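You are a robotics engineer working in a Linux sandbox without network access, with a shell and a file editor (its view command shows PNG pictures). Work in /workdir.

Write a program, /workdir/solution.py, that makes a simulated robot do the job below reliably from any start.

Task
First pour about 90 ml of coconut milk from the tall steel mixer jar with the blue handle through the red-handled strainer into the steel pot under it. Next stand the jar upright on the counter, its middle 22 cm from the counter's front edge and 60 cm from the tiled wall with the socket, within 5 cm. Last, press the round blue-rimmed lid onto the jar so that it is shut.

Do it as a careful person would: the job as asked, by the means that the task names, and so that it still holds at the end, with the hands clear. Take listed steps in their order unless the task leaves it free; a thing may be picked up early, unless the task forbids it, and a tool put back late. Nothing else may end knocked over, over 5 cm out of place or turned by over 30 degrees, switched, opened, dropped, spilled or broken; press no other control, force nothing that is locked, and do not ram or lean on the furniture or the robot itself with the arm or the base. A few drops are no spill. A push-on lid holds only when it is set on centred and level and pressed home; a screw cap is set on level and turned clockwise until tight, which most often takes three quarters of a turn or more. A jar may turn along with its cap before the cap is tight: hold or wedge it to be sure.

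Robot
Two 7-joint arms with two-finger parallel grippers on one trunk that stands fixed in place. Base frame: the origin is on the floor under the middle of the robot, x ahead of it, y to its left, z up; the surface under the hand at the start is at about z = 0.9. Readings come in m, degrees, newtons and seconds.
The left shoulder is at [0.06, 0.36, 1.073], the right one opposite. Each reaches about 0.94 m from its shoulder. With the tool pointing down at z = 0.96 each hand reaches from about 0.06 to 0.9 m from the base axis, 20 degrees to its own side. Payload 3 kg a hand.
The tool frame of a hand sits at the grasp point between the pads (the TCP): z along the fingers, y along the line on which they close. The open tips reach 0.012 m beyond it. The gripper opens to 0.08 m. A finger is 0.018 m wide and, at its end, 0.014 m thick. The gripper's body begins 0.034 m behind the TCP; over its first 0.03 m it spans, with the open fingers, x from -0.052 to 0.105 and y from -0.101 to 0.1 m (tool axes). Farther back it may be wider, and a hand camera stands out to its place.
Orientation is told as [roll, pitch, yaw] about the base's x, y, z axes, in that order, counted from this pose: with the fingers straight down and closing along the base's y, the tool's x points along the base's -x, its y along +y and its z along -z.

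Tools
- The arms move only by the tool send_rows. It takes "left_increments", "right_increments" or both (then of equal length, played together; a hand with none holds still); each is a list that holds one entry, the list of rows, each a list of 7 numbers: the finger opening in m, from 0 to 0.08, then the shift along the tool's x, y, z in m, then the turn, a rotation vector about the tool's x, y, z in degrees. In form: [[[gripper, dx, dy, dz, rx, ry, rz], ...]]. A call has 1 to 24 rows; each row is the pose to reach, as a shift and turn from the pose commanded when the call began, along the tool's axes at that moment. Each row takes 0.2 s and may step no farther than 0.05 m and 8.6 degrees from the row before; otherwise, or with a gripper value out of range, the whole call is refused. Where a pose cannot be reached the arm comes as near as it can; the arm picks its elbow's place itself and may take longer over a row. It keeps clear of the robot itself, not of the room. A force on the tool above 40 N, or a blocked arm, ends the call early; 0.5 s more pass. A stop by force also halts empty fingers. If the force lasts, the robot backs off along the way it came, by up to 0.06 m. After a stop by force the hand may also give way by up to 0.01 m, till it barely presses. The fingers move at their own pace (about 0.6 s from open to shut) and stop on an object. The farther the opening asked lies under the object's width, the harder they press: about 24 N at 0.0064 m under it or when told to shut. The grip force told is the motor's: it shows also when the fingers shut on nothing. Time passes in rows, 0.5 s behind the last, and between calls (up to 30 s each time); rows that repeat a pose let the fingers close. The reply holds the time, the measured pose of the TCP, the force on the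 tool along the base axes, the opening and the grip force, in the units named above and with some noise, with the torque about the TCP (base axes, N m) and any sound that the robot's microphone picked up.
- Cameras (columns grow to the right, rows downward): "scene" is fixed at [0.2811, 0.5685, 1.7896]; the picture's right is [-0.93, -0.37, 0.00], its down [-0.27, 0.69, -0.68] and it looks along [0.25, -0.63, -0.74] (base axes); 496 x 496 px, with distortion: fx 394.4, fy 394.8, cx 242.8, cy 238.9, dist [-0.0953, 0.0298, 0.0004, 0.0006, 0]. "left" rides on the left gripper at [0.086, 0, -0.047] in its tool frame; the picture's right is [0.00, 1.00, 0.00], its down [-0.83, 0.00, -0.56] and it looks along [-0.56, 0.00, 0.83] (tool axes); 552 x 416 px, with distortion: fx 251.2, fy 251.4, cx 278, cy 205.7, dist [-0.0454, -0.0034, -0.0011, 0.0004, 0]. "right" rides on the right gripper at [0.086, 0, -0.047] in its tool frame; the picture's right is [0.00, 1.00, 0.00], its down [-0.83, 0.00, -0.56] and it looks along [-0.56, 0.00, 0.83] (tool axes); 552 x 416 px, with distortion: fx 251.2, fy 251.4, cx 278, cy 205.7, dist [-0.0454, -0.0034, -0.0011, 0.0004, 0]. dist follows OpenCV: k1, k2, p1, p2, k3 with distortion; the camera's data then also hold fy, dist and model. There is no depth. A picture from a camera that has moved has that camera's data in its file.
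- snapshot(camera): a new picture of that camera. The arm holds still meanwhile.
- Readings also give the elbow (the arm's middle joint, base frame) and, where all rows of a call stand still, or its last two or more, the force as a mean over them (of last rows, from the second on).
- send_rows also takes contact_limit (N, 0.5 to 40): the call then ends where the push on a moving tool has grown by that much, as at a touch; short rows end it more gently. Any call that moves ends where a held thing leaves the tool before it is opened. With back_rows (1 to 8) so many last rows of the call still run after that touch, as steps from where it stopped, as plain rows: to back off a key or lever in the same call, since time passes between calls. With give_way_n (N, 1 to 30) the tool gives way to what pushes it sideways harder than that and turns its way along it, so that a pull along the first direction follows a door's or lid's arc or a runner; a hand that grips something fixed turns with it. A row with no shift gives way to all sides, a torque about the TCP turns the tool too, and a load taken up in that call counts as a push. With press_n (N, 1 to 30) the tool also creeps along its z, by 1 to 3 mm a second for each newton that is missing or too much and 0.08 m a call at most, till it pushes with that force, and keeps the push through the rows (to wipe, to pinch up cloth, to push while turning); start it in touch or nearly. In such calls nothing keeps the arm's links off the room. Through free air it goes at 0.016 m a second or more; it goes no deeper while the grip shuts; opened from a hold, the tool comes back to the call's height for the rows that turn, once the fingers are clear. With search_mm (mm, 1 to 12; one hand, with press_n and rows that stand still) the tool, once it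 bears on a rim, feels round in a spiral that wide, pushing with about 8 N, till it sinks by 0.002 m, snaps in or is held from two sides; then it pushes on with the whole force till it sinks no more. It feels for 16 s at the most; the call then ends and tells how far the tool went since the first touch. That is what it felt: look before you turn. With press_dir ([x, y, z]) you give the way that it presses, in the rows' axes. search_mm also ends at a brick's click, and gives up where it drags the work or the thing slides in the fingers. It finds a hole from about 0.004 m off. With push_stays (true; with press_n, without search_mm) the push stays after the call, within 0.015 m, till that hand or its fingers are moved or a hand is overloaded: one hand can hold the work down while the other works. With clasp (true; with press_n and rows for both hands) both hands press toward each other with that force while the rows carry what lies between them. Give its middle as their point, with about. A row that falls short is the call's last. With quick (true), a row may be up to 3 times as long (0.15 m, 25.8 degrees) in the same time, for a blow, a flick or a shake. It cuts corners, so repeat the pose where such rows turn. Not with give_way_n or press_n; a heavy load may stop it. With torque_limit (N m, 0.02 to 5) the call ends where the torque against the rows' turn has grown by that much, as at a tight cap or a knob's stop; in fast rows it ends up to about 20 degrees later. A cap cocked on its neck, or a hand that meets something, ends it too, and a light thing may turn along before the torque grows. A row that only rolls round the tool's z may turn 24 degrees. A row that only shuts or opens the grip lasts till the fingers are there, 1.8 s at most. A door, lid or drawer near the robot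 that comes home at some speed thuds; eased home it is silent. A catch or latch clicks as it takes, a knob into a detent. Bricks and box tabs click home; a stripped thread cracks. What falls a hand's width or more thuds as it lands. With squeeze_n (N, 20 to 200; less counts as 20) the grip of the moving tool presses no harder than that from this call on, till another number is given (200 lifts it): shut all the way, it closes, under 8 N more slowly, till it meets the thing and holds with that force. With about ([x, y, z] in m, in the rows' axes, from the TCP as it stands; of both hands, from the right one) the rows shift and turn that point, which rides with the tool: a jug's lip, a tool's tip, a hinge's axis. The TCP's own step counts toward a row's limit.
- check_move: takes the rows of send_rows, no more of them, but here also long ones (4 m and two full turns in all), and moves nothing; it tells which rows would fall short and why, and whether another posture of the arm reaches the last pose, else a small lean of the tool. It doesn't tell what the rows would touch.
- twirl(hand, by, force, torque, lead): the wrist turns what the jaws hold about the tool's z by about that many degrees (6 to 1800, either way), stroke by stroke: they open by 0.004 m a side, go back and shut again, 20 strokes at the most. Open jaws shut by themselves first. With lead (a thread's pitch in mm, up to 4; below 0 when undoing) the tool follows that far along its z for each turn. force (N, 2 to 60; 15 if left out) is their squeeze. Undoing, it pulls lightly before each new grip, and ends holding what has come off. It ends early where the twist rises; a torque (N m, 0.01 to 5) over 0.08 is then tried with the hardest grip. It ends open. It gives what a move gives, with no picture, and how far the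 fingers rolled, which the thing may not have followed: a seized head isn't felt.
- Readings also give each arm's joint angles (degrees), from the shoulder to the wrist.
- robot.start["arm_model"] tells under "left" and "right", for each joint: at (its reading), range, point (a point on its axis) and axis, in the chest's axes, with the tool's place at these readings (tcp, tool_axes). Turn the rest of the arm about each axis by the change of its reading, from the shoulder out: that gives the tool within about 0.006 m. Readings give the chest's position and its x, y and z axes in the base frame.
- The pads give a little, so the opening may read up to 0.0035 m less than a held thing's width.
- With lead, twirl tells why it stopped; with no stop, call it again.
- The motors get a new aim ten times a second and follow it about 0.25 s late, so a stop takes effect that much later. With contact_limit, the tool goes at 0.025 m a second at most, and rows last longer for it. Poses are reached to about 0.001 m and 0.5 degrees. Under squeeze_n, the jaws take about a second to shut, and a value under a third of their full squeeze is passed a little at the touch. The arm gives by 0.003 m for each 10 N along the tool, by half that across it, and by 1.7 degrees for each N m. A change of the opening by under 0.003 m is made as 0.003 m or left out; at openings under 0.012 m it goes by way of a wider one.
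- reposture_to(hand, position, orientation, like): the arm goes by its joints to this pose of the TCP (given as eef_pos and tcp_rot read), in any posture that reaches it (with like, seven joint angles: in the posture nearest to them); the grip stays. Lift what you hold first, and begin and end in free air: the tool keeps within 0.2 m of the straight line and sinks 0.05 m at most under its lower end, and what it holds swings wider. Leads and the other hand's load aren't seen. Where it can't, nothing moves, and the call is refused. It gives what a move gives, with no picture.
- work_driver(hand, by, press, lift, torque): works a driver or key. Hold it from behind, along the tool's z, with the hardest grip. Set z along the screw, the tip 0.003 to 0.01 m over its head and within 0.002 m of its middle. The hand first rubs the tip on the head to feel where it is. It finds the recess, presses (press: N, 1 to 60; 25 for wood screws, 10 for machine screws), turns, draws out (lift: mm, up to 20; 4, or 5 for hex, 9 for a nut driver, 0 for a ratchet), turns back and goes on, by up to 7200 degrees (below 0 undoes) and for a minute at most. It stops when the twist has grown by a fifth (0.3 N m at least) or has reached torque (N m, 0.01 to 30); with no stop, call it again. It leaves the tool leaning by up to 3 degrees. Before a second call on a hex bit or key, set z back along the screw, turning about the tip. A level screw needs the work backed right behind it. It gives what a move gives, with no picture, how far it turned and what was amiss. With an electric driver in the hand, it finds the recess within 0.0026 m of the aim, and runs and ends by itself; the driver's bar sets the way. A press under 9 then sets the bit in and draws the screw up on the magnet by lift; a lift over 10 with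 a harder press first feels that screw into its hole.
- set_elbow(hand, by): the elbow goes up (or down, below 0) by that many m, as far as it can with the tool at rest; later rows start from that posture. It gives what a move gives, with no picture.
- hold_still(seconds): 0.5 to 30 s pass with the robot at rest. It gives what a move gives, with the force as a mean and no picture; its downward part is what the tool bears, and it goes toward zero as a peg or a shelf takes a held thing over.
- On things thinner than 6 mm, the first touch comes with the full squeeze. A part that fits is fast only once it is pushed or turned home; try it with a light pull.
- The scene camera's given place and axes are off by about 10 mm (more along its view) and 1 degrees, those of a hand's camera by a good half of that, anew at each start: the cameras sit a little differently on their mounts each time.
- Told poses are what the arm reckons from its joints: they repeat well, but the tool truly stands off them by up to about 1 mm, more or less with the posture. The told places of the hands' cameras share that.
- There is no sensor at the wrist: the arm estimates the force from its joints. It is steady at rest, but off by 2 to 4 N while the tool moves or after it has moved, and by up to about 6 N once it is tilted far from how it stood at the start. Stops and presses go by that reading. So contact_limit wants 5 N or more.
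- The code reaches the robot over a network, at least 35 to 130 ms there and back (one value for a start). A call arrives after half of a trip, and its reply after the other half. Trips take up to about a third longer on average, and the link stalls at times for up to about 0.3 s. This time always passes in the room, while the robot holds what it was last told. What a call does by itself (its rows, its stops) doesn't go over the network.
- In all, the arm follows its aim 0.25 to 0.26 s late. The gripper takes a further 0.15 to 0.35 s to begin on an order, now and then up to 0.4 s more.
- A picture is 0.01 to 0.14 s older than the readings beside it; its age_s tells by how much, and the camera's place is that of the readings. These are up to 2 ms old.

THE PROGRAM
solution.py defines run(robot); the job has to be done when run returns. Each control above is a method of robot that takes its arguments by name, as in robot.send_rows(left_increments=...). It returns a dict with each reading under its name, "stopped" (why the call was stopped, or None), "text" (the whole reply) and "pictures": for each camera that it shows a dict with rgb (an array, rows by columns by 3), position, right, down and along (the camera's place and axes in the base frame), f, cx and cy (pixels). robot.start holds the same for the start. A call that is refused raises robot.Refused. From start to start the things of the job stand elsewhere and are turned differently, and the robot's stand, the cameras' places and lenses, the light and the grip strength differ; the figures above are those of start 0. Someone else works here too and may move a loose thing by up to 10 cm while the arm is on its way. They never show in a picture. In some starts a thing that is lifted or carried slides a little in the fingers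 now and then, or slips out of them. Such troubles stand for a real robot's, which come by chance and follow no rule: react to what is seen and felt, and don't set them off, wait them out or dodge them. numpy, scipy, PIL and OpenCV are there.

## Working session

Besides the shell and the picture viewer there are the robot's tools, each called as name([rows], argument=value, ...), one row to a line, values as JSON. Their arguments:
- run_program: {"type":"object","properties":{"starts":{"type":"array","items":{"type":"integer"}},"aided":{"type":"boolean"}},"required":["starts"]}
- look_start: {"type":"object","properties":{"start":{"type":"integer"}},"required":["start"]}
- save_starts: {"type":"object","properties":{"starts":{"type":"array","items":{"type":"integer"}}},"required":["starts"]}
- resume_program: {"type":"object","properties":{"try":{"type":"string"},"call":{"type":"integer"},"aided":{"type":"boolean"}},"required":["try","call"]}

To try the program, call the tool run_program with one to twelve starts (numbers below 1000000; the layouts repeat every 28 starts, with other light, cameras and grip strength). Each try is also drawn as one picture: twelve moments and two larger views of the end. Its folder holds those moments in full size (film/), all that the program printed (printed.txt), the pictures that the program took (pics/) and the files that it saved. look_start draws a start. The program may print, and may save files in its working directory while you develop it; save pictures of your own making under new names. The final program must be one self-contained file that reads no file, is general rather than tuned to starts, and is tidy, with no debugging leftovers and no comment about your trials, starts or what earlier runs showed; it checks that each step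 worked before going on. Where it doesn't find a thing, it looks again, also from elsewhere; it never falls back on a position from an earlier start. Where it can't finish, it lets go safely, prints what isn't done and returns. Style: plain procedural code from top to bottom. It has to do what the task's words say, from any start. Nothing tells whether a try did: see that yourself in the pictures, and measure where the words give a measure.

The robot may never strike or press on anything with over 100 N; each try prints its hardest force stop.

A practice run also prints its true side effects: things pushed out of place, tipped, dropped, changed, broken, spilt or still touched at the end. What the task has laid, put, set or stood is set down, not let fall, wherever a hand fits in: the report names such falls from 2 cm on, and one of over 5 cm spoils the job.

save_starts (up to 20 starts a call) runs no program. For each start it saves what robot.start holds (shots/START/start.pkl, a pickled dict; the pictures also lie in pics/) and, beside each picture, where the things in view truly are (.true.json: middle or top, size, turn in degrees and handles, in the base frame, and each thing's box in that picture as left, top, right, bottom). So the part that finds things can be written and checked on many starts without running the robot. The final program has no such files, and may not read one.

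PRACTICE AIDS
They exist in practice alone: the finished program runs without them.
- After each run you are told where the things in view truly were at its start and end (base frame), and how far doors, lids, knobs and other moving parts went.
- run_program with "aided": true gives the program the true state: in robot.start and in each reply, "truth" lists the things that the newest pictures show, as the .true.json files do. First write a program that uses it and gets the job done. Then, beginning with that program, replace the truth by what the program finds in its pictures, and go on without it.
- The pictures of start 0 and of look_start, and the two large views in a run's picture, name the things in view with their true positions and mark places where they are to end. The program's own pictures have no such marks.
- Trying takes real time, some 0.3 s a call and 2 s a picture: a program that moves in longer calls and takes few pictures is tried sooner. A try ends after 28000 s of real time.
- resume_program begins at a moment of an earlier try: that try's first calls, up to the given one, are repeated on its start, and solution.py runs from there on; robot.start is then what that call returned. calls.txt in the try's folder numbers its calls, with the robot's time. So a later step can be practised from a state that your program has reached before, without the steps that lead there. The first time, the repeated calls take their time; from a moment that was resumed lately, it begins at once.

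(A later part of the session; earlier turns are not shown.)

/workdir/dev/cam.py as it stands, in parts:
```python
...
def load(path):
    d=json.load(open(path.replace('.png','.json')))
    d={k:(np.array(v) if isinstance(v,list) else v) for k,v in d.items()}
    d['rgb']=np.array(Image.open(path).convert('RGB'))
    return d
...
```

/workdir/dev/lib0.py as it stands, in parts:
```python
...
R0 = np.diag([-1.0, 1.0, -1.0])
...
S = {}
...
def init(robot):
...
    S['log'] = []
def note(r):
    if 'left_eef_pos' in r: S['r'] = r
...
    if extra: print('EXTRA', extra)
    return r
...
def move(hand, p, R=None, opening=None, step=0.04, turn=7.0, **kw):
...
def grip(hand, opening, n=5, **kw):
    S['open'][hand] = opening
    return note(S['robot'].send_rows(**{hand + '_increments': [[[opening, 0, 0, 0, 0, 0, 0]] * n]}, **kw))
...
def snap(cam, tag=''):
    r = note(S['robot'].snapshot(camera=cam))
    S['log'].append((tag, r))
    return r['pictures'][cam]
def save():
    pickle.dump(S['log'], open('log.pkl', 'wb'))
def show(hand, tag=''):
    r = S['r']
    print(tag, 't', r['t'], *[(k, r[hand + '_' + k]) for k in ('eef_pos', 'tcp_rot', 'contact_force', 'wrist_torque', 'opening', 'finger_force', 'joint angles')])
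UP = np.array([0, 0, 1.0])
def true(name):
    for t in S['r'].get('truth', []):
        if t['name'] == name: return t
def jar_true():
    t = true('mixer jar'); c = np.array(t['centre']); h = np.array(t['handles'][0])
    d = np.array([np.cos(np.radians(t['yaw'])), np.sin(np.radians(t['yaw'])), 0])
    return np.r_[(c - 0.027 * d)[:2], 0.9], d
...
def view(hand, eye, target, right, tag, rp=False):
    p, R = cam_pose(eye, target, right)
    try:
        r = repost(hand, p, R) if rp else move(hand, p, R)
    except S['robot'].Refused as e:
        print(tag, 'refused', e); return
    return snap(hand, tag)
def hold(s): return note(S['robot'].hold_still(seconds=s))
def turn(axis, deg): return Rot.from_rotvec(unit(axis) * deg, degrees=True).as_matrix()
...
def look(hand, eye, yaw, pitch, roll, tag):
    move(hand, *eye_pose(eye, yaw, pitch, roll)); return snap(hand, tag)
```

```bash
cd /workdir; ls; ls dev runs; cat dev/lib0.py; cat dev/e8.py; cat dev/cam.py
```

```text
dev
pics
runs
shots
solution.py
start0
dev:
cam.py
e1.py
e2.py
e3.py
e4.py
e5.py
e6.py
e7.py
e8.py
kin.py
lib0.py
scenes0.png
scenes1.png
scenes2.png
sheet.py
truth.py
z0.png
z1.png

runs:
003_start0
004_start0
005_start0
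006_start0
007_start0
008_start0
009_start0
010_start1
010_start19
010_start20
010_start3
010_start6
010_start8
011_start6
012_start12
012_start14
012_start19
012_start21
012_start3
012_start6
import numpy as np, cv2, pickle, time
from scipy.spatial.transform import Rotation as Rot
R0 = np.diag([-1.0, 1.0, -1.0])
CAM_P = np.array([0.086, 0, -0.047])
CAM_R = np.array([[0, 1, 0], [-0.8256, 0, -0.5642], [-0.5642, 0, 0.8256]]).T
S = {}
def unit(v):
    v = np.asarray(v, float); return v / np.linalg.norm(v)
def init(robot):
    S['robot'] = robot; S['r'] = robot.start; S['open'] = {h: 0.08 for h in ('left', 'right')}
    S['log'] = []
def note(r):
    if 'left_eef_pos' in r: S['r'] = r
    extra = {k: v for k, v in r.items() if k not in S['robot'].start and 'joints allow' not in k and 'mean force' not in k and k != 'taken'}
    if extra: print('EXTRA', extra)
    return r
def pose(hand):
    r = S['r']
    return np.array(r[hand + '_eef_pos']), Rot.from_euler('xyz', r[hand + '_tcp_rot'], degrees=True).as_matrix() @ R0
def rpy(R): return Rot.from_matrix(R @ R0).as_euler('xyz', degrees=True).tolist()
def rows_to(hand, p, R, opening, step=0.04, turn=7.0):
    p0, Rc = pose(hand)
    d = Rc.T @ (np.asarray(p) - p0); w = Rot.from_matrix(Rc.T @ R).as_rotvec(degrees=True)
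    n = int(max(1, np.ceil(np.linalg.norm(d) / step), np.ceil(np.linalg.norm(w) / turn)))
    return [[opening, *(d * k / n).tolist(), *(w * k / n).tolist()] for k in range(1, n + 1)]
def move(hand, p, R=None, opening=None, step=0.04, turn=7.0, **kw):
    if R is None: R = pose(hand)[1]
    if opening is not None: S['open'][hand] = opening
    for _ in range(10):
        rows = rows_to(hand, p, R, S['open'][hand], step, turn)
        r = note(S['robot'].send_rows(**{hand + '_increments': [rows[:24]]}, **kw))
        if r['stopped']: print('stopped', r['stopped']); break
        if len(rows) <= 24: break
    return r
def grip(hand, opening, n=5, **kw):
    S['open'][hand] = opening
    return note(S['robot'].send_rows(**{hand + '_increments': [[[opening, 0, 0, 0, 0, 0, 0]] * n]}, **kw))
def repost(hand, p, R, like=None):
    kw = {} if like is None else {'like': list(map(float, like))}
    return note(S['robot'].reposture_to(hand=hand, position=list(map(float, p)), orientation=rpy(R), **kw))
def cam_pose(eye, target, right):
    z = unit(np.array(target) - np.array(eye)); x = np.array(right, float); x = unit(x - z * (x @ z))
    R = np.array([x, np.cross(z, x), z]).T @ CAM_R.T
    return np.array(eye) - R @ CAM_P, R
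def snap(cam, tag=''):
    r = note(S['robot'].snapshot(camera=cam))
    S['log'].append((tag, r))
    return r['pictures'][cam]
def save():
    pickle.dump(S['log'], open('log.pkl', 'wb'))
def show(hand, tag=''):
    r = S['r']
    print(tag, 't', r['t'], *[(k, r[hand + '_' + k]) for k in ('eef_pos', 'tcp_rot', 'contact_force', 'wrist_torque', 'opening', 'finger_force', 'joint angles')])
UP = np.array([0, 0, 1.0])
def true(name):
    for t in S['r'].get('truth', []):
        if t['name'] == name: return t
def jar_true():
    t = true('mixer jar'); c = np.array(t['centre']); h = np.array(t['handles'][0])
    d = np.array([np.cos(np.radians(t['yaw'])), np.sin(np.radians(t['yaw'])), 0])
    return np.r_[(c - 0.027 * d)[:2], 0.9], d
def tool_R(z, x):
    z = unit(z); x = np.array(x, float); x = unit(x - z * (x @ z))
    return np.array([x, np.cross(z, x), z]).T
def view(hand, eye, target, right, tag, rp=False):
    p, R = cam_pose(eye, target, right)
    try:
        r = repost(hand, p, R) if rp else move(hand, p, R)
    except S['robot'].Refused as e:
        print(tag, 'refused', e); return
    return snap(hand, tag)
def hold(s): return note(S['robot'].hold_still(seconds=s))
def turn(axis, deg): return Rot.from_rotvec(unit(axis) * deg, degrees=True).as_matrix()
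def path(hand, poses, **kw):
    for i in range(0, len(poses), 24):
        p0, Rc = pose(hand)
        rows = [[S['open'][hand], *(Rc.T @ (p - p0)).tolist(), *Rot.from_matrix(Rc.T @ R).as_rotvec(degrees=True).tolist()] for p, R in poses[i:i + 24]]
        r = note(S['robot'].send_rows(**{hand + '_increments': [rows]}, **kw))
        if r['stopped']: print('stopped', r['stopped']); break
    return r
def jt(tag, hand='left'):
    t = true('mixer jar')
    if t is None: print(tag, 'no truth'); return
    p, R = pose(hand); c = np.array(t['centre']); h = np.array(t['handles'][0]); r = S['r']
    print(tag, 'tilt', t['tilt'], 'tool', round(np.degrees(np.arccos(-R[2, 2])), 1), 'c', np.round(1000 * R.T @ (c - p)), 'h', np.round(1000 * R.T @ (h - p)), t['foot_top_z'][0], r[hand + '_contact_force'][2], r[hand + '_wrist_torque'], r[hand + '_opening'], r[hand + '_finger_force'])
def jar_R(phi, theta):
    """columns: handle direction, tangent, axis"""
    return turn(UP, phi) @ turn([0, 1, 0], -theta)
def eye_pose(eye, yaw, pitch, roll=0):
    R = turn(UP, yaw) @ turn([0, 1, 0], pitch) @ turn([1, 0, 0], roll) @ R0
    return np.array(eye, float) - R @ CAM_P, R
def look(hand, eye, yaw, pitch, roll, tag):
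    move(hand, *eye_pose(eye, yaw, pitch, roll)); return snap(hand, tag)
def run(robot):
    init(robot)
    p, R = pose('right')
    move('right', [0.42, p[1], 1.19], R0)
    look('right', [0.33, -0.27, 1.24], 0, 12, -22, 'wall0')
    look('right', [0.30, -0.42, 1.22], 0, 12, -5, 'wall1')
    move('right', [0.30, -0.43, 1.15], R0)
    snap('scene', 'scene')
    look('left', [0.45, 0.2, 1.40], -15, -5, 0, 'pot0')
    P = np.array(true('steel pot')['centre']); P[2] = 0
    look('left', P + [-0.22, 0.05, 1.30], -15, 0, 0, 'pot1')
    look('left', [0.33, 0.10, 1.42], 0, 15, -5, 'over')
    J, d = jar_true(); Ld = np.array(true('mixer jar lid')['centre']); Ld[2] = 0
    look('left', Ld + [-0.04, 0, 1.25], 0, 25, 0, 'lid0')
    for yaw in (20, -200):
        Q = turn(UP, yaw)
        if yaw < 0:
            look('left', J + [0, 0.1, 0.42], -90, 10, 0, 'jarmid')
        for k, (a, b, z) in enumerate([(-0.01, 0.06, 0.335), (-0.01, -0.06, 0.335), (-0.06, 0, 0.335), (0.0, 0, 0.335), (-0.03, 0, 0.42)]):
            look('left', J + Q @ [a, b, z], yaw, 24, 0, 'jar%d_%d' % (yaw, k))
    look('left', Ld + [0.04, 0, 1.27], -180, 25, 0, 'lid1')
    look('left', Ld + [0.086, 0.0, 1.17], -180, 0, 0, 'lid2') if 0 else None
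    print(S['r']['t'])
    save()
import numpy as np, cv2, json
from PIL import Image
def load(path):
    d=json.load(open(path.replace('.png','.json')))
    d={k:(np.array(v) if isinstance(v,list) else v) for k,v in d.items()}
    d['rgb']=np.array(Image.open(path).convert('RGB'))
    return d
def K(p): return np.array([[p['f'],0,p['cx']],[0,p['fy'],p['cy']],[0,0,1]])
def axes(p): return np.array([p['right'],p['down'],p['along']]).T
def rays(p,uv):
    uv=np.asarray(uv,float).reshape(-1,1,2)
    n=cv2.undistortPointsIter(uv,K(p),p['dist'],None,None,(3,30,1e-8)).reshape(-1,2)
    d=np.c_[n,np.ones(len(n))]@axes(p).T
    return d/np.linalg.norm(d,axis=1,keepdims=True)
def onplane(p,uv,o,n=(0,0,1)):
    n=np.array(n,float); o=np.array([0,0,o]) if np.isscalar(o) else np.array(o)
    d=rays(p,uv); return p['position']+d*(((o-p['position'])@n)/(d@n))[:,None]
def proj(p,X):
    c=(np.asarray(X,float).reshape(-1,3)-p['position'])@axes(p)
    x,y=c[:,0]/c[:,2],c[:,1]/c[:,2]; k1,k2,p1,p2,k3=p['dist']; r2=x*x+y*y
    s=1+k1*r2+k2*r2*r2+k3*r2**3
    return np.c_[p['f']*(x*s+2*p1*x*y+p2*(r2+2*x*x))+p['cx'],p['fy']*(y*s+p1*(r2+2*y*y)+2*p2*x*y)+p['cy']]
def tri(obs):
    A=np.zeros((3,3)); b=np.zeros(3)
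    for p,uv in obs:
        d=rays(p,[uv])[0]; P=np.eye(3)-np.outer(d,d); A+=P; b+=P@p['position']
    return np.linalg.solve(A,b)
def ortho(p,o,a,b,ra,rb,res):
    A,B=np.meshgrid(np.arange(ra[0],ra[1],res),np.arange(rb[0],rb[1],res))
    X=np.array(o)+A[...,None]*np.array(a)+B[...,None]*np.array(b)
    uv=proj(p,X).astype(np.float32).reshape(A.shape+(2,))
    return cv2.remap(p['rgb'],uv[...,0],uv[...,1],cv2.INTER_CUBIC)
```

```bash
cd /workdir; cat dev/e7.py; cat dev/kin.py; cat dev/truth.py; cat dev/sheet.py; ls runs/012_start3 runs/012_start3/pics; nproc
```

```text
def run(robot):
    init(robot)
    J, d = jar_true(); P = np.array(true('steel pot')['centre']); P[2] = 0
    psi = true('mixer jar')['yaw']
    p, R = pose('right')
    move('right', [0.42, p[1], 1.19], R0); move('right', [0.33, -0.43, 1.15], R0)
    view('left', J + [0, 0, 0.33], J, [0, 1, 0], 'level0')
    R = tool_R(-UP, np.cross(d, -UP))
    if R[0, 0] < 0: R = tool_R(-UP, -R[:, 0])
    g = J + d * 0.094 + UP * 0.183
    move('left', [0.45, 0.1, 1.3], turn(UP, -90) @ R0)
    move('left', g + 0.1 * UP, R); move('left', g, R, step=0.01, contact_limit=10); snap('left'); jt('at')
    grip('left', 0.0)
    move('left', g + 0.03 * UP, R, step=0.005)
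    move('left', g + 0.13 * UP, R, step=0.02); snap('left'); jt('lifted')
    Rj = jar_R(psi, 4.0); G = Rj.T @ R
    off = np.array([0.094 + 0.069, 0, 0.182 - 0.215])
    def tool(lip, phi, th):
        Rj = jar_R(phi, th); return lip + Rj @ off, Rj @ G
    lip0 = g + 0.13 * UP - Rj @ off
    phi = -10; e = np.array([np.cos(np.radians(phi)), np.sin(np.radians(phi)), 0])
    lip1 = np.array([0.45, 0.2, 1.2]); lip2 = P - 0.17 * e + 1.14 * UP; lip25 = P - 0.1 * e + 1.13 * UP
    def leg(a, b, n): return [tool(*[x + (y - x) * k / n for x, y in zip(a, b)]) for k in range(1, n + 1)]
    path('left', leg((lip0, psi, 4), (lip1, phi, 35), 20)); snap('left'); jt('turned')
    path('left', leg((lip1, phi, 35), (lip2, phi, 63), 20)); snap('left'); jt('over')
    lip3 = P + 0.0 * e + 1.07 * UP
    path('left', leg((lip2, phi, 63), (lip25, phi, 63), 6) + leg((lip25, phi, 63), (lip3, phi, 68), 12))
    move('right', [0.5, -0.25, 1.17], turn([1, 0, 0], 45) @ R0)
    view('right', P + [-0.19, -0.17, 1.16], lip3 + 0.0 * e, [0, 0, 1], 'watch'); jt('68')
    for th in np.arange(70, 91, 2.0):
        path('left', leg((lip3, phi, th - 2), (lip3, phi, th), 4)); snap('right', 'th %.1f' % th); jt('th %.1f' % th)
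        hold(2); snap('right', 'th %.1f +' % th)
    snap('left'); snap('scene')
    path('left', leg((lip3, phi, 90), (lip3, phi, 70), 10)); snap('right', 'back')
    move('right', [0.5, -0.25, 1.17], turn([1, 0, 0], 45) @ R0); move('right', [0.33, -0.43, 1.15], R0)
    path('left', leg((lip3, phi, 70), (lip25, phi, 63), 10) + leg((lip25, phi, 63), (lip2, phi, 63), 6))
    path('left', leg((lip2, phi, 63), (lip1, phi, 35), 20))
    path('left', leg((lip1, phi, 35), (lip0, psi, 4), 20)); snap('left'); jt('back')
    move('left', g + 0.03 * UP, R, step=0.02); move('left', g, R, step=0.004, contact_limit=12)
    grip('left', 0.08); move('left', g + 0.1 * UP, R, step=0.02); snap('left'); jt('free')
    move('left', [0.45, 0.1, 1.3], turn(UP, -90) @ R0)
    J, d = jar_true()
    view('left', J + [0, 0, 0.33], J, [0, 1, 0], 'level1')
    save()
import numpy as np, pickle
from scipy.spatial.transform import Rotation as Rot
from scipy.optimize import least_squares
ST = pickle.load(open('/workdir/shots/0/start.pkl','rb'))
M = ST['arm_model']; CH = np.array([0,0,1.073])
def rot(a, t):
    K = np.array([[0,-a[2],a[1]],[a[2],0,-a[0]],[-a[1],a[0],0]])
    return np.eye(3)+np.sin(t)*K+(1-np.cos(t))*K@K
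def fk(hand,q):
    m=M[hand]; R=np.eye(3); t=np.zeros(3); pts=[]; axs=[]
    for a,p,at,qi in zip(m['axis'],m['point'],m['at'],q):
        a=np.array(a)/np.linalg.norm(a); p=np.array(p)
        pts.append(R@p+t+CH); axs.append(R@a)
        Q=rot(a,np.radians(qi-at)); t=R@(p-Q@p)+t; R=R@Q
    return R@np.array(m['tcp'])+t+CH, R@np.array(m['tool_axes']).T, np.array(pts), np.array(axs)
def ik(hand,p,R,q0,it=60,margin=3,pull=None):
    lo,hi=np.array(M[hand]['range']).T; lo=lo+margin; hi=hi-margin
    q=np.array(q0,float)
    for i in range(it):
        pp,RR,pts,axs=fk(hand,q)
        e=np.r_[p-pp,0.3*Rot.from_matrix(R@RR.T).as_rotvec()]
        if np.linalg.norm(e)<2e-4: break
        J=np.r_[np.cross(axs,pp-pts).T,0.3*axs.T]
        free=np.ones(7)
        for _ in range(2):
            Jf=J*free
            dq=np.degrees(Jf.T@np.linalg.solve(Jf@Jf.T+2e-4*np.eye(6),e))
            free=free*~(((q<=lo)&(dq<0))|((q>=hi)&(dq>0)))
        dq*=min(1,15/np.abs(dq).max())
        q=np.clip(q+dq,lo,hi)
    return q,np.linalg.norm(e)
if __name__=='__main__':
    print(fk('right',[21.3, 17.9, 16.6, 67.0, 18.1, 122.2, 44.7])[:2])
    print(fk('right',[3.9, -11.2, -2.9, 101.8, 1.3, 120.2, 0.5]))
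import json,glob,pickle,numpy as np
def truth(s):
    d={}
    for c in ('scene','left','right'):
        for t in json.load(open(f'/workdir/shots/{s}/pics/000_{c}.true.json'))['things']:
            d.setdefault(t['name'],t)
    return d
def start(s): return pickle.load(open(f'/workdir/shots/{s}/start.pkl','rb'))
import sys,glob
from PIL import Image, ImageDraw
# sheet.py out cols scale files...
out=sys.argv[1]; cols=int(sys.argv[2]); sc=float(sys.argv[3]); fs=sys.argv[4:]
ims=[Image.open(f).convert('RGB') for f in fs]
w=int(max(i.width for i in ims)*sc); h=int(max(i.height for i in ims)*sc)
W=Image.new('RGB',(w*cols,h*((len(ims)+cols-1)//cols)))
d=ImageDraw.Draw(W)
for k,(i,f) in enumerate(zip(ims,fs)):
    W.paste(i.resize((int(i.width*sc),int(i.height*sc)),Image.BICUBIC),(w*(k%cols),h*(k//cols)))
    d.text((w*(k%cols)+3,h*(k//cols)+3),'/'.join(f.split('/')[-3:]).replace('pics/',''),fill=(255,255,0))
W.save(out)
runs/012_start3:
calls.txt
film
film.png
log.pkl
pics
printed.txt
solution.py

runs/012_start3/pics:
000_left.json
000_left.png
000_right.json
000_right.png
000_scene.json
000_scene.png
003_right.json
003_right.png
005_right.json
005_right.png
008_scene.json
008_scene.png
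010_left.json
010_left.png
012_left.json
012_left.png
015_left.json
015_left.png
017_left.json
017_left.png
019_left.json
019_left.png
022_left.json
022_left.png
024_left.json
024_left.png
026_left.json
026_left.png
029_left.json
029_left.png
031_left.json
031_left.png
034_left.json
034_left.png
036_left.json
036_left.png
038_left.json
038_left.png
041_left.json
041_left.png
043_left.json
043_left.png
045_left.json
045_left.png
2
```

```bash
cd /workdir; python3 dev/sheet.py dev/z0.png 4 0.8 runs/012_start3/pics/0{03,05}_right.png runs/012_start3/pics/008_scene.png runs/012_start3/pics/0{10,12,15,17,19,22,24,26,29}_left.png; python3 dev/sheet.py dev/z1.png 4 0.8 runs/012_start3/pics/0{31,34,36,38,41,43,45}_left.png runs/012_start3/pics/000_left.png
```

```text
(no output)
```

View /workdir/dev/z0.png

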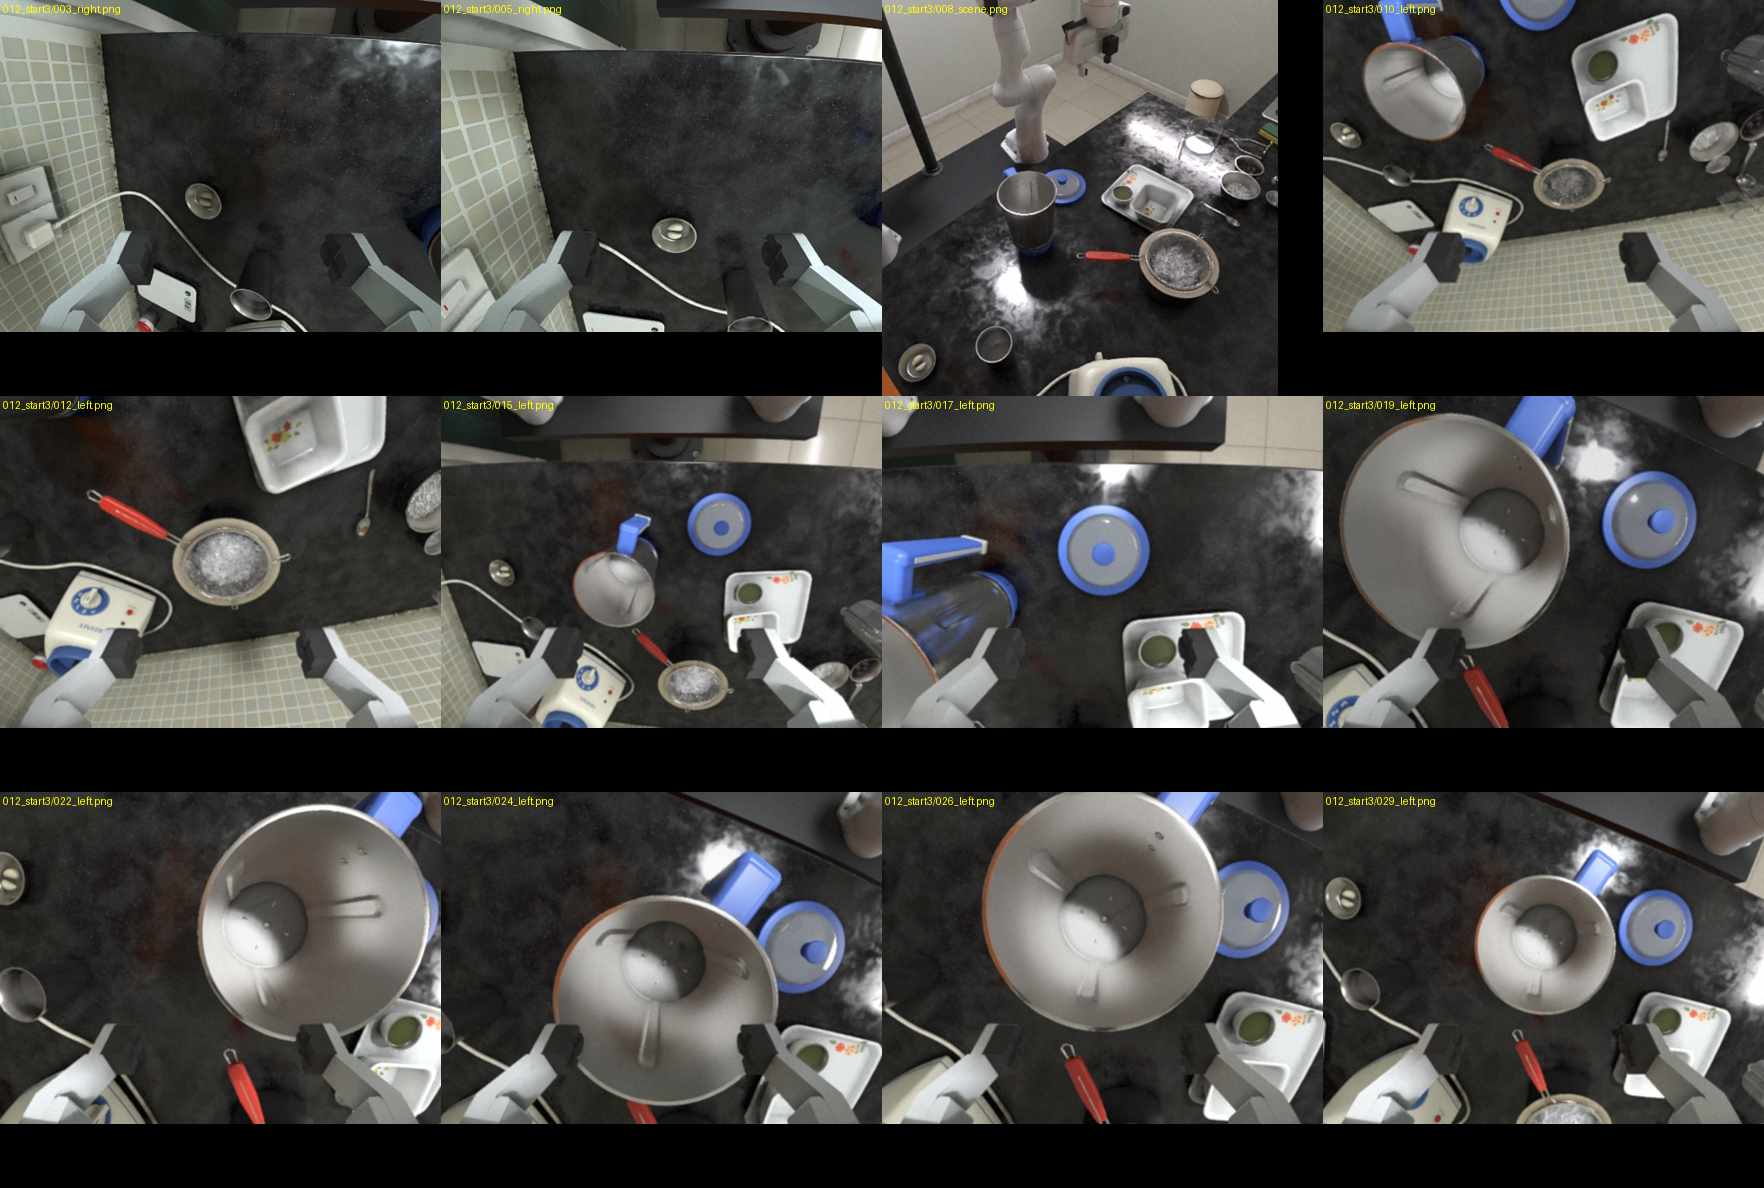

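View /workdir/dev/z1.png

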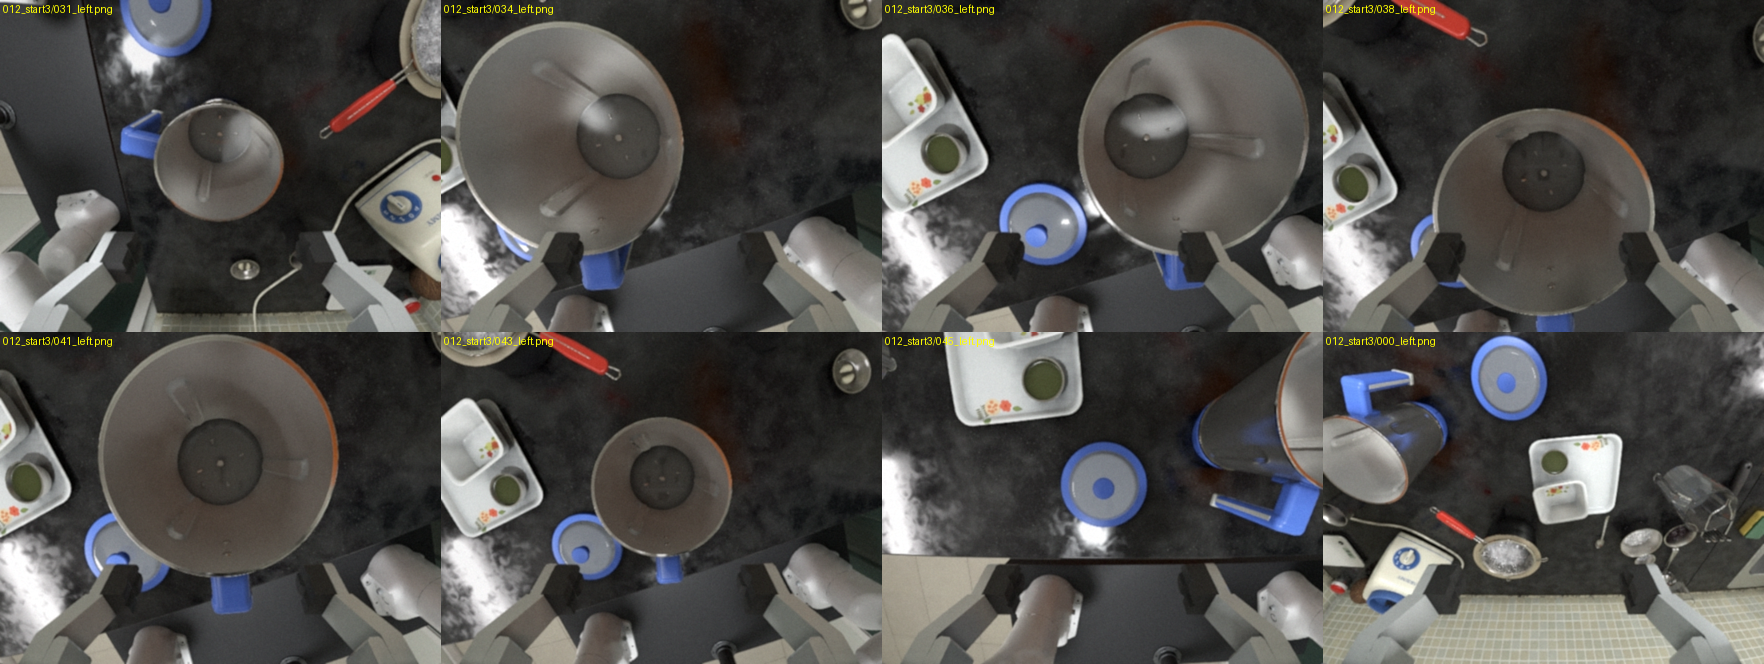

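```bash
cd /workdir; ls runs/011_start6/pics | grep png | tr '\n' ' '; tail -5 runs/011_start6/calls.txt | cut -c1-200; python3 - <<'E'
import pickle,numpy as np,cv2
from PIL import Image
L=pickle.load(open('runs/011_start6/log.pkl','rb'))
d={t:r for t,r in L}
ims=[d[k]['pictures']['left']['rgb'] for k in ('level0','level1')]
Image.fromarray(np.hstack([cv2.resize(i,None,fx=1.6,fy=1.6,interpolation=cv2.INTER_CUBIC) for i in ims])).save('dev/z0.png')
E
```

```text
000_left.png 000_right.png 000_scene.png 005_left.png 010_left.png 015_left.png 018_left.png 020_left.png 025_right.png 028_right.png 030_right.png 032_right.png 035_right.png 037_right.png 039_right.png 042_right.png 044_right.png 046_right.png 049_right.png 051_right.png 053_right.png 056_right.png 058_right.png 060_right.png 063_right.png 065_right.png 067_right.png 070_right.png 072_right.png 074_right.png 077_right.png 078_left.png 079_scene.png 081_right.png 090_left.png 096_left.png 100_left.png 78 116.8 s send_rows
79 116.8 s snapshot
80 120.0 s send_rows
81 123.3 s send_rows
82 123.4 s snapshot
```

View /workdir/dev/z0.png

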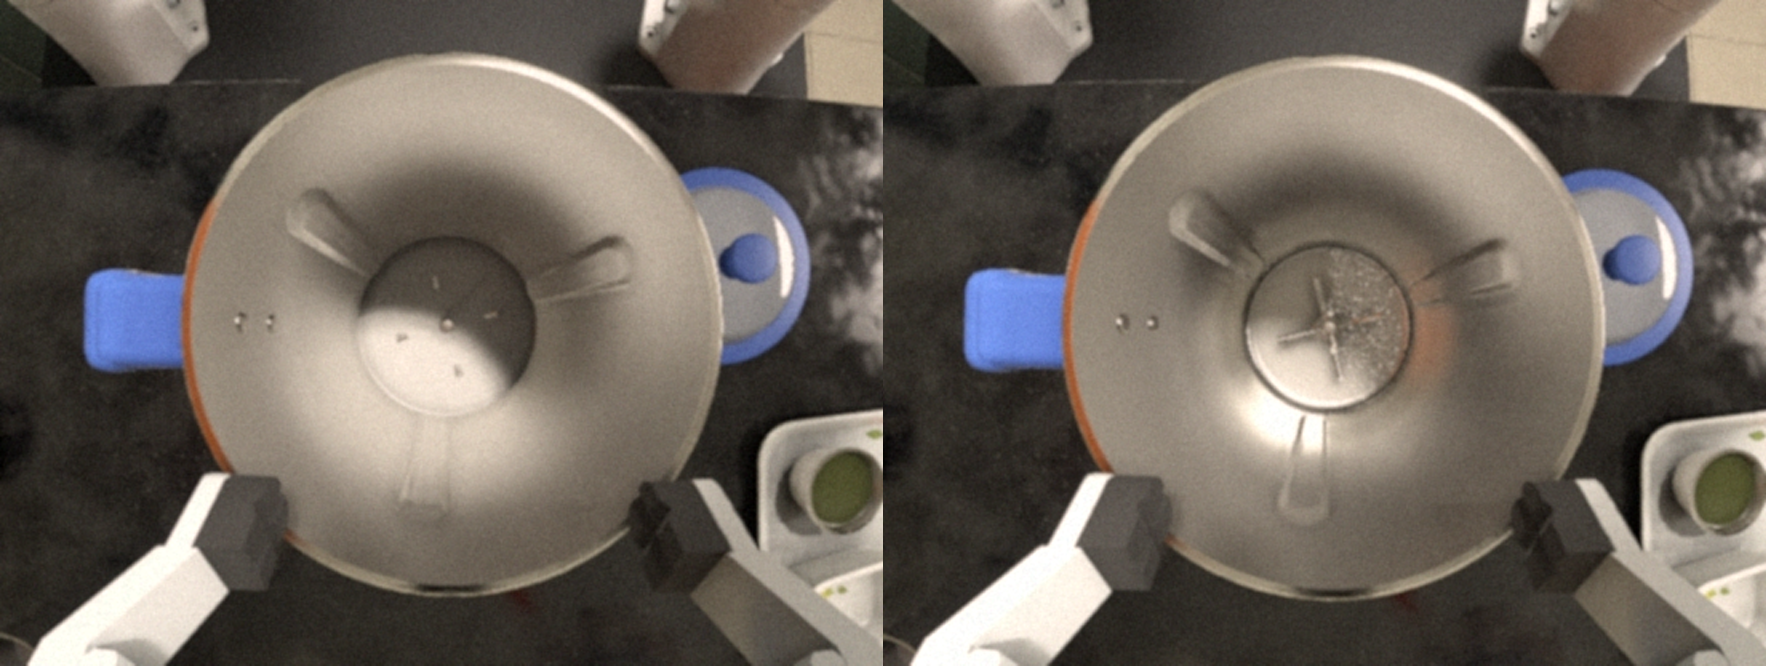

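```bash
cd /workdir; cut -c1-220 runs/011_start6/printed.txt; python3 - <<'E'
import pickle,numpy as np
L=pickle.load(open('runs/011_start6/log.pkl','rb'))
for t,r in L:
    print(t.ljust(10), r['t'], r['left_contact_force'], r['left_wrist_torque'], r.get('left_mean force'), r['left_joint angles'])
print(L[8][1]['text'])
E
```

```text
at tilt 0 tool 0.4 c [  0. -66.  77.] h [-0. 21. 45.] 0.9 0.0 [0.28, 0.34, 0.03] 0.08 0.0
lifted tilt 5 tool 0.1 c [  1. -61.  84.] h [ 0. 23. 44.] 1.014 -9.0 [-0.32, 0.16, 0.12] 0.0572 22.7
turned tilt 35 tool 30.7 c [  0. -62.  84.] h [-0. 23. 45.] 1.02 -6.1 [0.2, 0.06, 0.05] 0.0572 22.9
over tilt 63 tool 59.0 c [  2. -61.  83.] h [ 1. 23. 45.] 1.039 -7.4 [0.11, 0.55, 0.09] 0.0572 22.9
68 tilt 68 tool 64.3 c [  1. -63.  83.] h [ 1. 22. 45.] 0.986 -6.3 [0.21, 0.69, 0.16] 0.0572 22.3
th 70.0 tilt 70 tool 65.9 c [  1. -63.  83.] h [ 0. 22. 46.] 0.992 -6.6 [0.16, 0.75, 0.08] 0.0572 22.5
th 72.0 tilt 72 tool 68.1 c [  1. -63.  83.] h [ 0. 22. 46.] 1.0 -6.8 [0.18, 0.83, 0.09] 0.0572 22.3
th 74.0 tilt 73 tool 70.1 c [  1. -63.  83.] h [ 0. 22. 46.] 1.006 -6.7 [0.16, 0.68, 0.2] 0.0572 22.4
th 76.0 tilt 75 tool 71.9 c [  2. -64.  83.] h [ 0. 21. 47.] 1.011 -8.0 [0.19, 0.75, 0.33] 0.0572 22.0
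th 78.0 tilt 77 tool 74.0 c [  1. -64.  83.] h [-0. 21. 47.] 1.019 -6.1 [0.04, 0.82, 0.16] 0.0572 21.8
th 80.0 tilt 79 tool 76.1 c [  1. -64.  82.] h [ 1. 22. 47.] 1.026 -5.9 [0.19, 0.9, 0.36] 0.0572 22.1
th 82.0 tilt 80 tool 78.1 c [  1. -64.  83.] h [ 0. 21. 47.] 1.033 -7.4 [0.1, 0.7, 0.24] 0.0572 21.9
th 84.0 tilt 82 tool 80.1 c [  1. -65.  83.] h [-0. 21. 48.] 1.04 -7.7 [0.1, 0.71, 0.19] 0.0572 22.1
th 86.0 tilt 84 tool 82.0 c [  1. -65.  82.] h [ 0. 21. 47.] 1.047 -6.6 [0.22, 0.62, 0.34] 0.0572 21.9
th 88.0 tilt 86 tool 83.8 c [  1. -65.  82.] h [ 1. 21. 48.] 1.053 -6.3 [0.17, 0.78, 0.35] 0.057 22.6
th 90.0 tilt 88 tool 86.1 c [  1. -65.  82.] h [-0. 21. 47.] 1.062 -6.5 [0.14, 0.64, 0.17] 0.057 21.7
back tilt 2 tool 0.4 c [  1. -64.  82.] h [ 0. 22. 46.] 1.021 -6.9 [-0.44, 0.19, 0.17] 0.0572 21.4
EXTRA {'stopped in row 8 (left hand)': "the force on the tool changed by as much as was asked; the commanded pose now lies on the row's line, as far along as the tool got"}
stopped stopped in row 8 (left hand): the force on the tool changed by as much as was asked; the commanded pose now lies on the row's line, as far along as the tool got
free tilt 0 tool 0.4 c [  0. -64. 176.] h [  0.  23. 145.] 0.9 -0.7 [0.12, -0.06, -0.21] 0.08 0.1Traceback (most recent call last):
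  File "<stdin>", line 4, in <module>
KeyError: 't'
```

```bash
cd /workdir; python3 - <<'E'
import pickle,numpy as np
L=pickle.load(open('runs/011_start6/log.pkl','rb'))
print(L[8][1].keys())
print(L[8][1]['text'][:600])
E
grep -h "mean" runs/*/printed.txt | head -20
```

```text
dict_keys(['stopped', 'text', 'taken', 'truth', 'pictures'])
taken
EXTRA {'left_mean force': [-0.58, -1.73, 1.54], 'right_mean force': [1.08, -1.55, -1.23]}
EXTRA {'left_mean force': [2.4, 1.25, -4.76], 'right_mean force': [-1.92, -0.51, -0.44]}
EXTRA {'left_mean force': [1.41, 1.5, -6.48], 'right_mean force': [-1.93, -0.54, -0.42]}
EXTRA {'left_mean force': [0.65, 2.23, -5.56], 'right_mean force': [-2.48, -0.18, 0.11]}
EXTRA {'left_mean force': [1.82, 1.84, -6.76], 'right_mean force': [-2.48, -0.08, 0.06]}
EXTRA {'left_mean force': [1.26, 1.64, -7.02], 'right_mean force': [-2.21, 0.72, -0.15]}
EXTRA {'left_mean force': [2.14, 0.91, -5.51], 'right_mean force': [-2.54, 0.35, 0.28]}
EXTRA {'left_mean force': [1.85, 0.4, -5.7], 'right_mean force': [-2.76, 0.59, 0.12]}
EXTRA {'left_mean force': [1.73, 1.0, -5.48], 'right_mean force': [-2.56, -0.36, -1.44]}
EXTRA {'left_mean force': [1.08, 0.84, -5.55], 'right_mean force': [-1.86, -0.49, -1.2]}
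EXTRA {'left_mean force': [-0.22, 0.9, -6.15], 'right_mean force': [-1.9, -0.42, -1.37]}
EXTRA {'left_mean force': [1.06, 0.65, -6.56], 'right_mean force': [0.3, 0.38, -1.55]}
EXTRA {'left_mean force': [0.58, 1.23, -7.19], 'right_mean force': [-0.51, -0.12, -1.69]}
EXTRA {'left_mean force': [-0.45, -1.13, -0.97], 'right_mean force': [1.11, -1.21, -1.79]}
```

```bash
cd /workdir/dev; python3 - <<'E'
s=open('lib0.py').read()
s=s.replace("""    S['log'] = []
""","""    S['log'] = []; S['truth'] = {}
    note(robot.start)
    if 'left_eef_pos' not in robot.start: hold(0.5)
""")
s=s.replace("""    extra = {k: v for k, v in r.items() if k not in S['robot'].start and 'joints allow' not in k and 'mean force' not in k and k != 'taken'}
""","""    for t in r.get('truth', []): S['truth'][t['name']] = t
    extra = {k: v for k, v in r.items() if not k.startswith(('left_', 'right_', 'chest')) and 'joints allow' not in k and k not in ('taken', 't', 'stopped', 'text', 'truth', 'pictures', 'arm_model')}
""")
s=s.replace("""    for t in S['r'].get('truth', []):
        if t['name'] == name: return t
""","""    return S['truth'].get(name)
""")
s=s.replace("S['log'].append((tag, r))","S['log'].append((tag, dict(S['r'], **r)))")
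open('lib0.py','w').write(s)
E
cat > e9.py <<'E'
def run(robot):
    init(robot)
    snap('scene')
    J, d = jar_true(); t = true('mixer jar lid'); print(t); Ld = np.array(t['centre']); Ld[2] = 0
    Q = turn(UP, 20)
    for k, (a, b, z) in enumerate([(-0.01, 0.055, 0.335), (-0.01, -0.055, 0.335), (-0.06, 0, 0.335), (0.0, 0, 0.335)]):
        look('left', J + Q @ [a, b, z], 20, 24, 0, 'jar20_%d' % k)
    move('left', [0.45, 0.3, 1.3], R0)
    move('left', Ld + [0, 0, 1.1], R0); snap('left', 'abovelid')
    move('left', Ld + [0, 0, 0.99], R0, step=0.02); snap('left', 'abovelid2')
    move('left', Ld + [0, 0, 0.942], R0, step=0.005, contact_limit=8); snap('left', 'atlid'); show('left', 'at')
    grip('left', 0.0); show('left', 'gripped'); snap('left', 'gripped')
    move('left', Ld + [0, 0, 1.0], R0, step=0.01)
    move('left', Ld + [0, 0, 1.22], R0); snap('left', 'lifted'); print(true('mixer jar lid')); show('left', 'lifted')
    move('right', [0.40, -0.33, 1.2], turn([1, 0, 0], 50) @ R0)
    view('right', J + [0.0, -0.25, 0.24], J + [0, 0, 0.24], [0, 0, 1], 'side0')
    move('left', J + [0, 0, 0.30], R0); snap('left', 'overjar'); snap('right', 'side1')
    move('left', J + [0, 0, 0.27], R0, step=0.01); snap('left', 'overjar'); snap('right', 'side1')
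    move('left', J + [0, 0, 0.22], R0, step=0.003, contact_limit=6); show('left', 'touch'); snap('left', 'touch'); snap('right', 'side2'); print(true('mixer jar lid'))
    for f in (12, 20, 28):
        r = grip('left', 0.0, 10, press_n=f); show('left', 'press %d' % f); print(r['text'][-200:]); snap('right', 'side3'); print(true('mixer jar lid'))
    grip('left', 0.08); move('left', J + [0, 0, 0.36], R0); snap('left', 'done'); snap('right', 'side4'); print(true('mixer jar lid'))
    save()
E
cat lib0.py e9.py > ../solution.py
```

```text
(no output)
```

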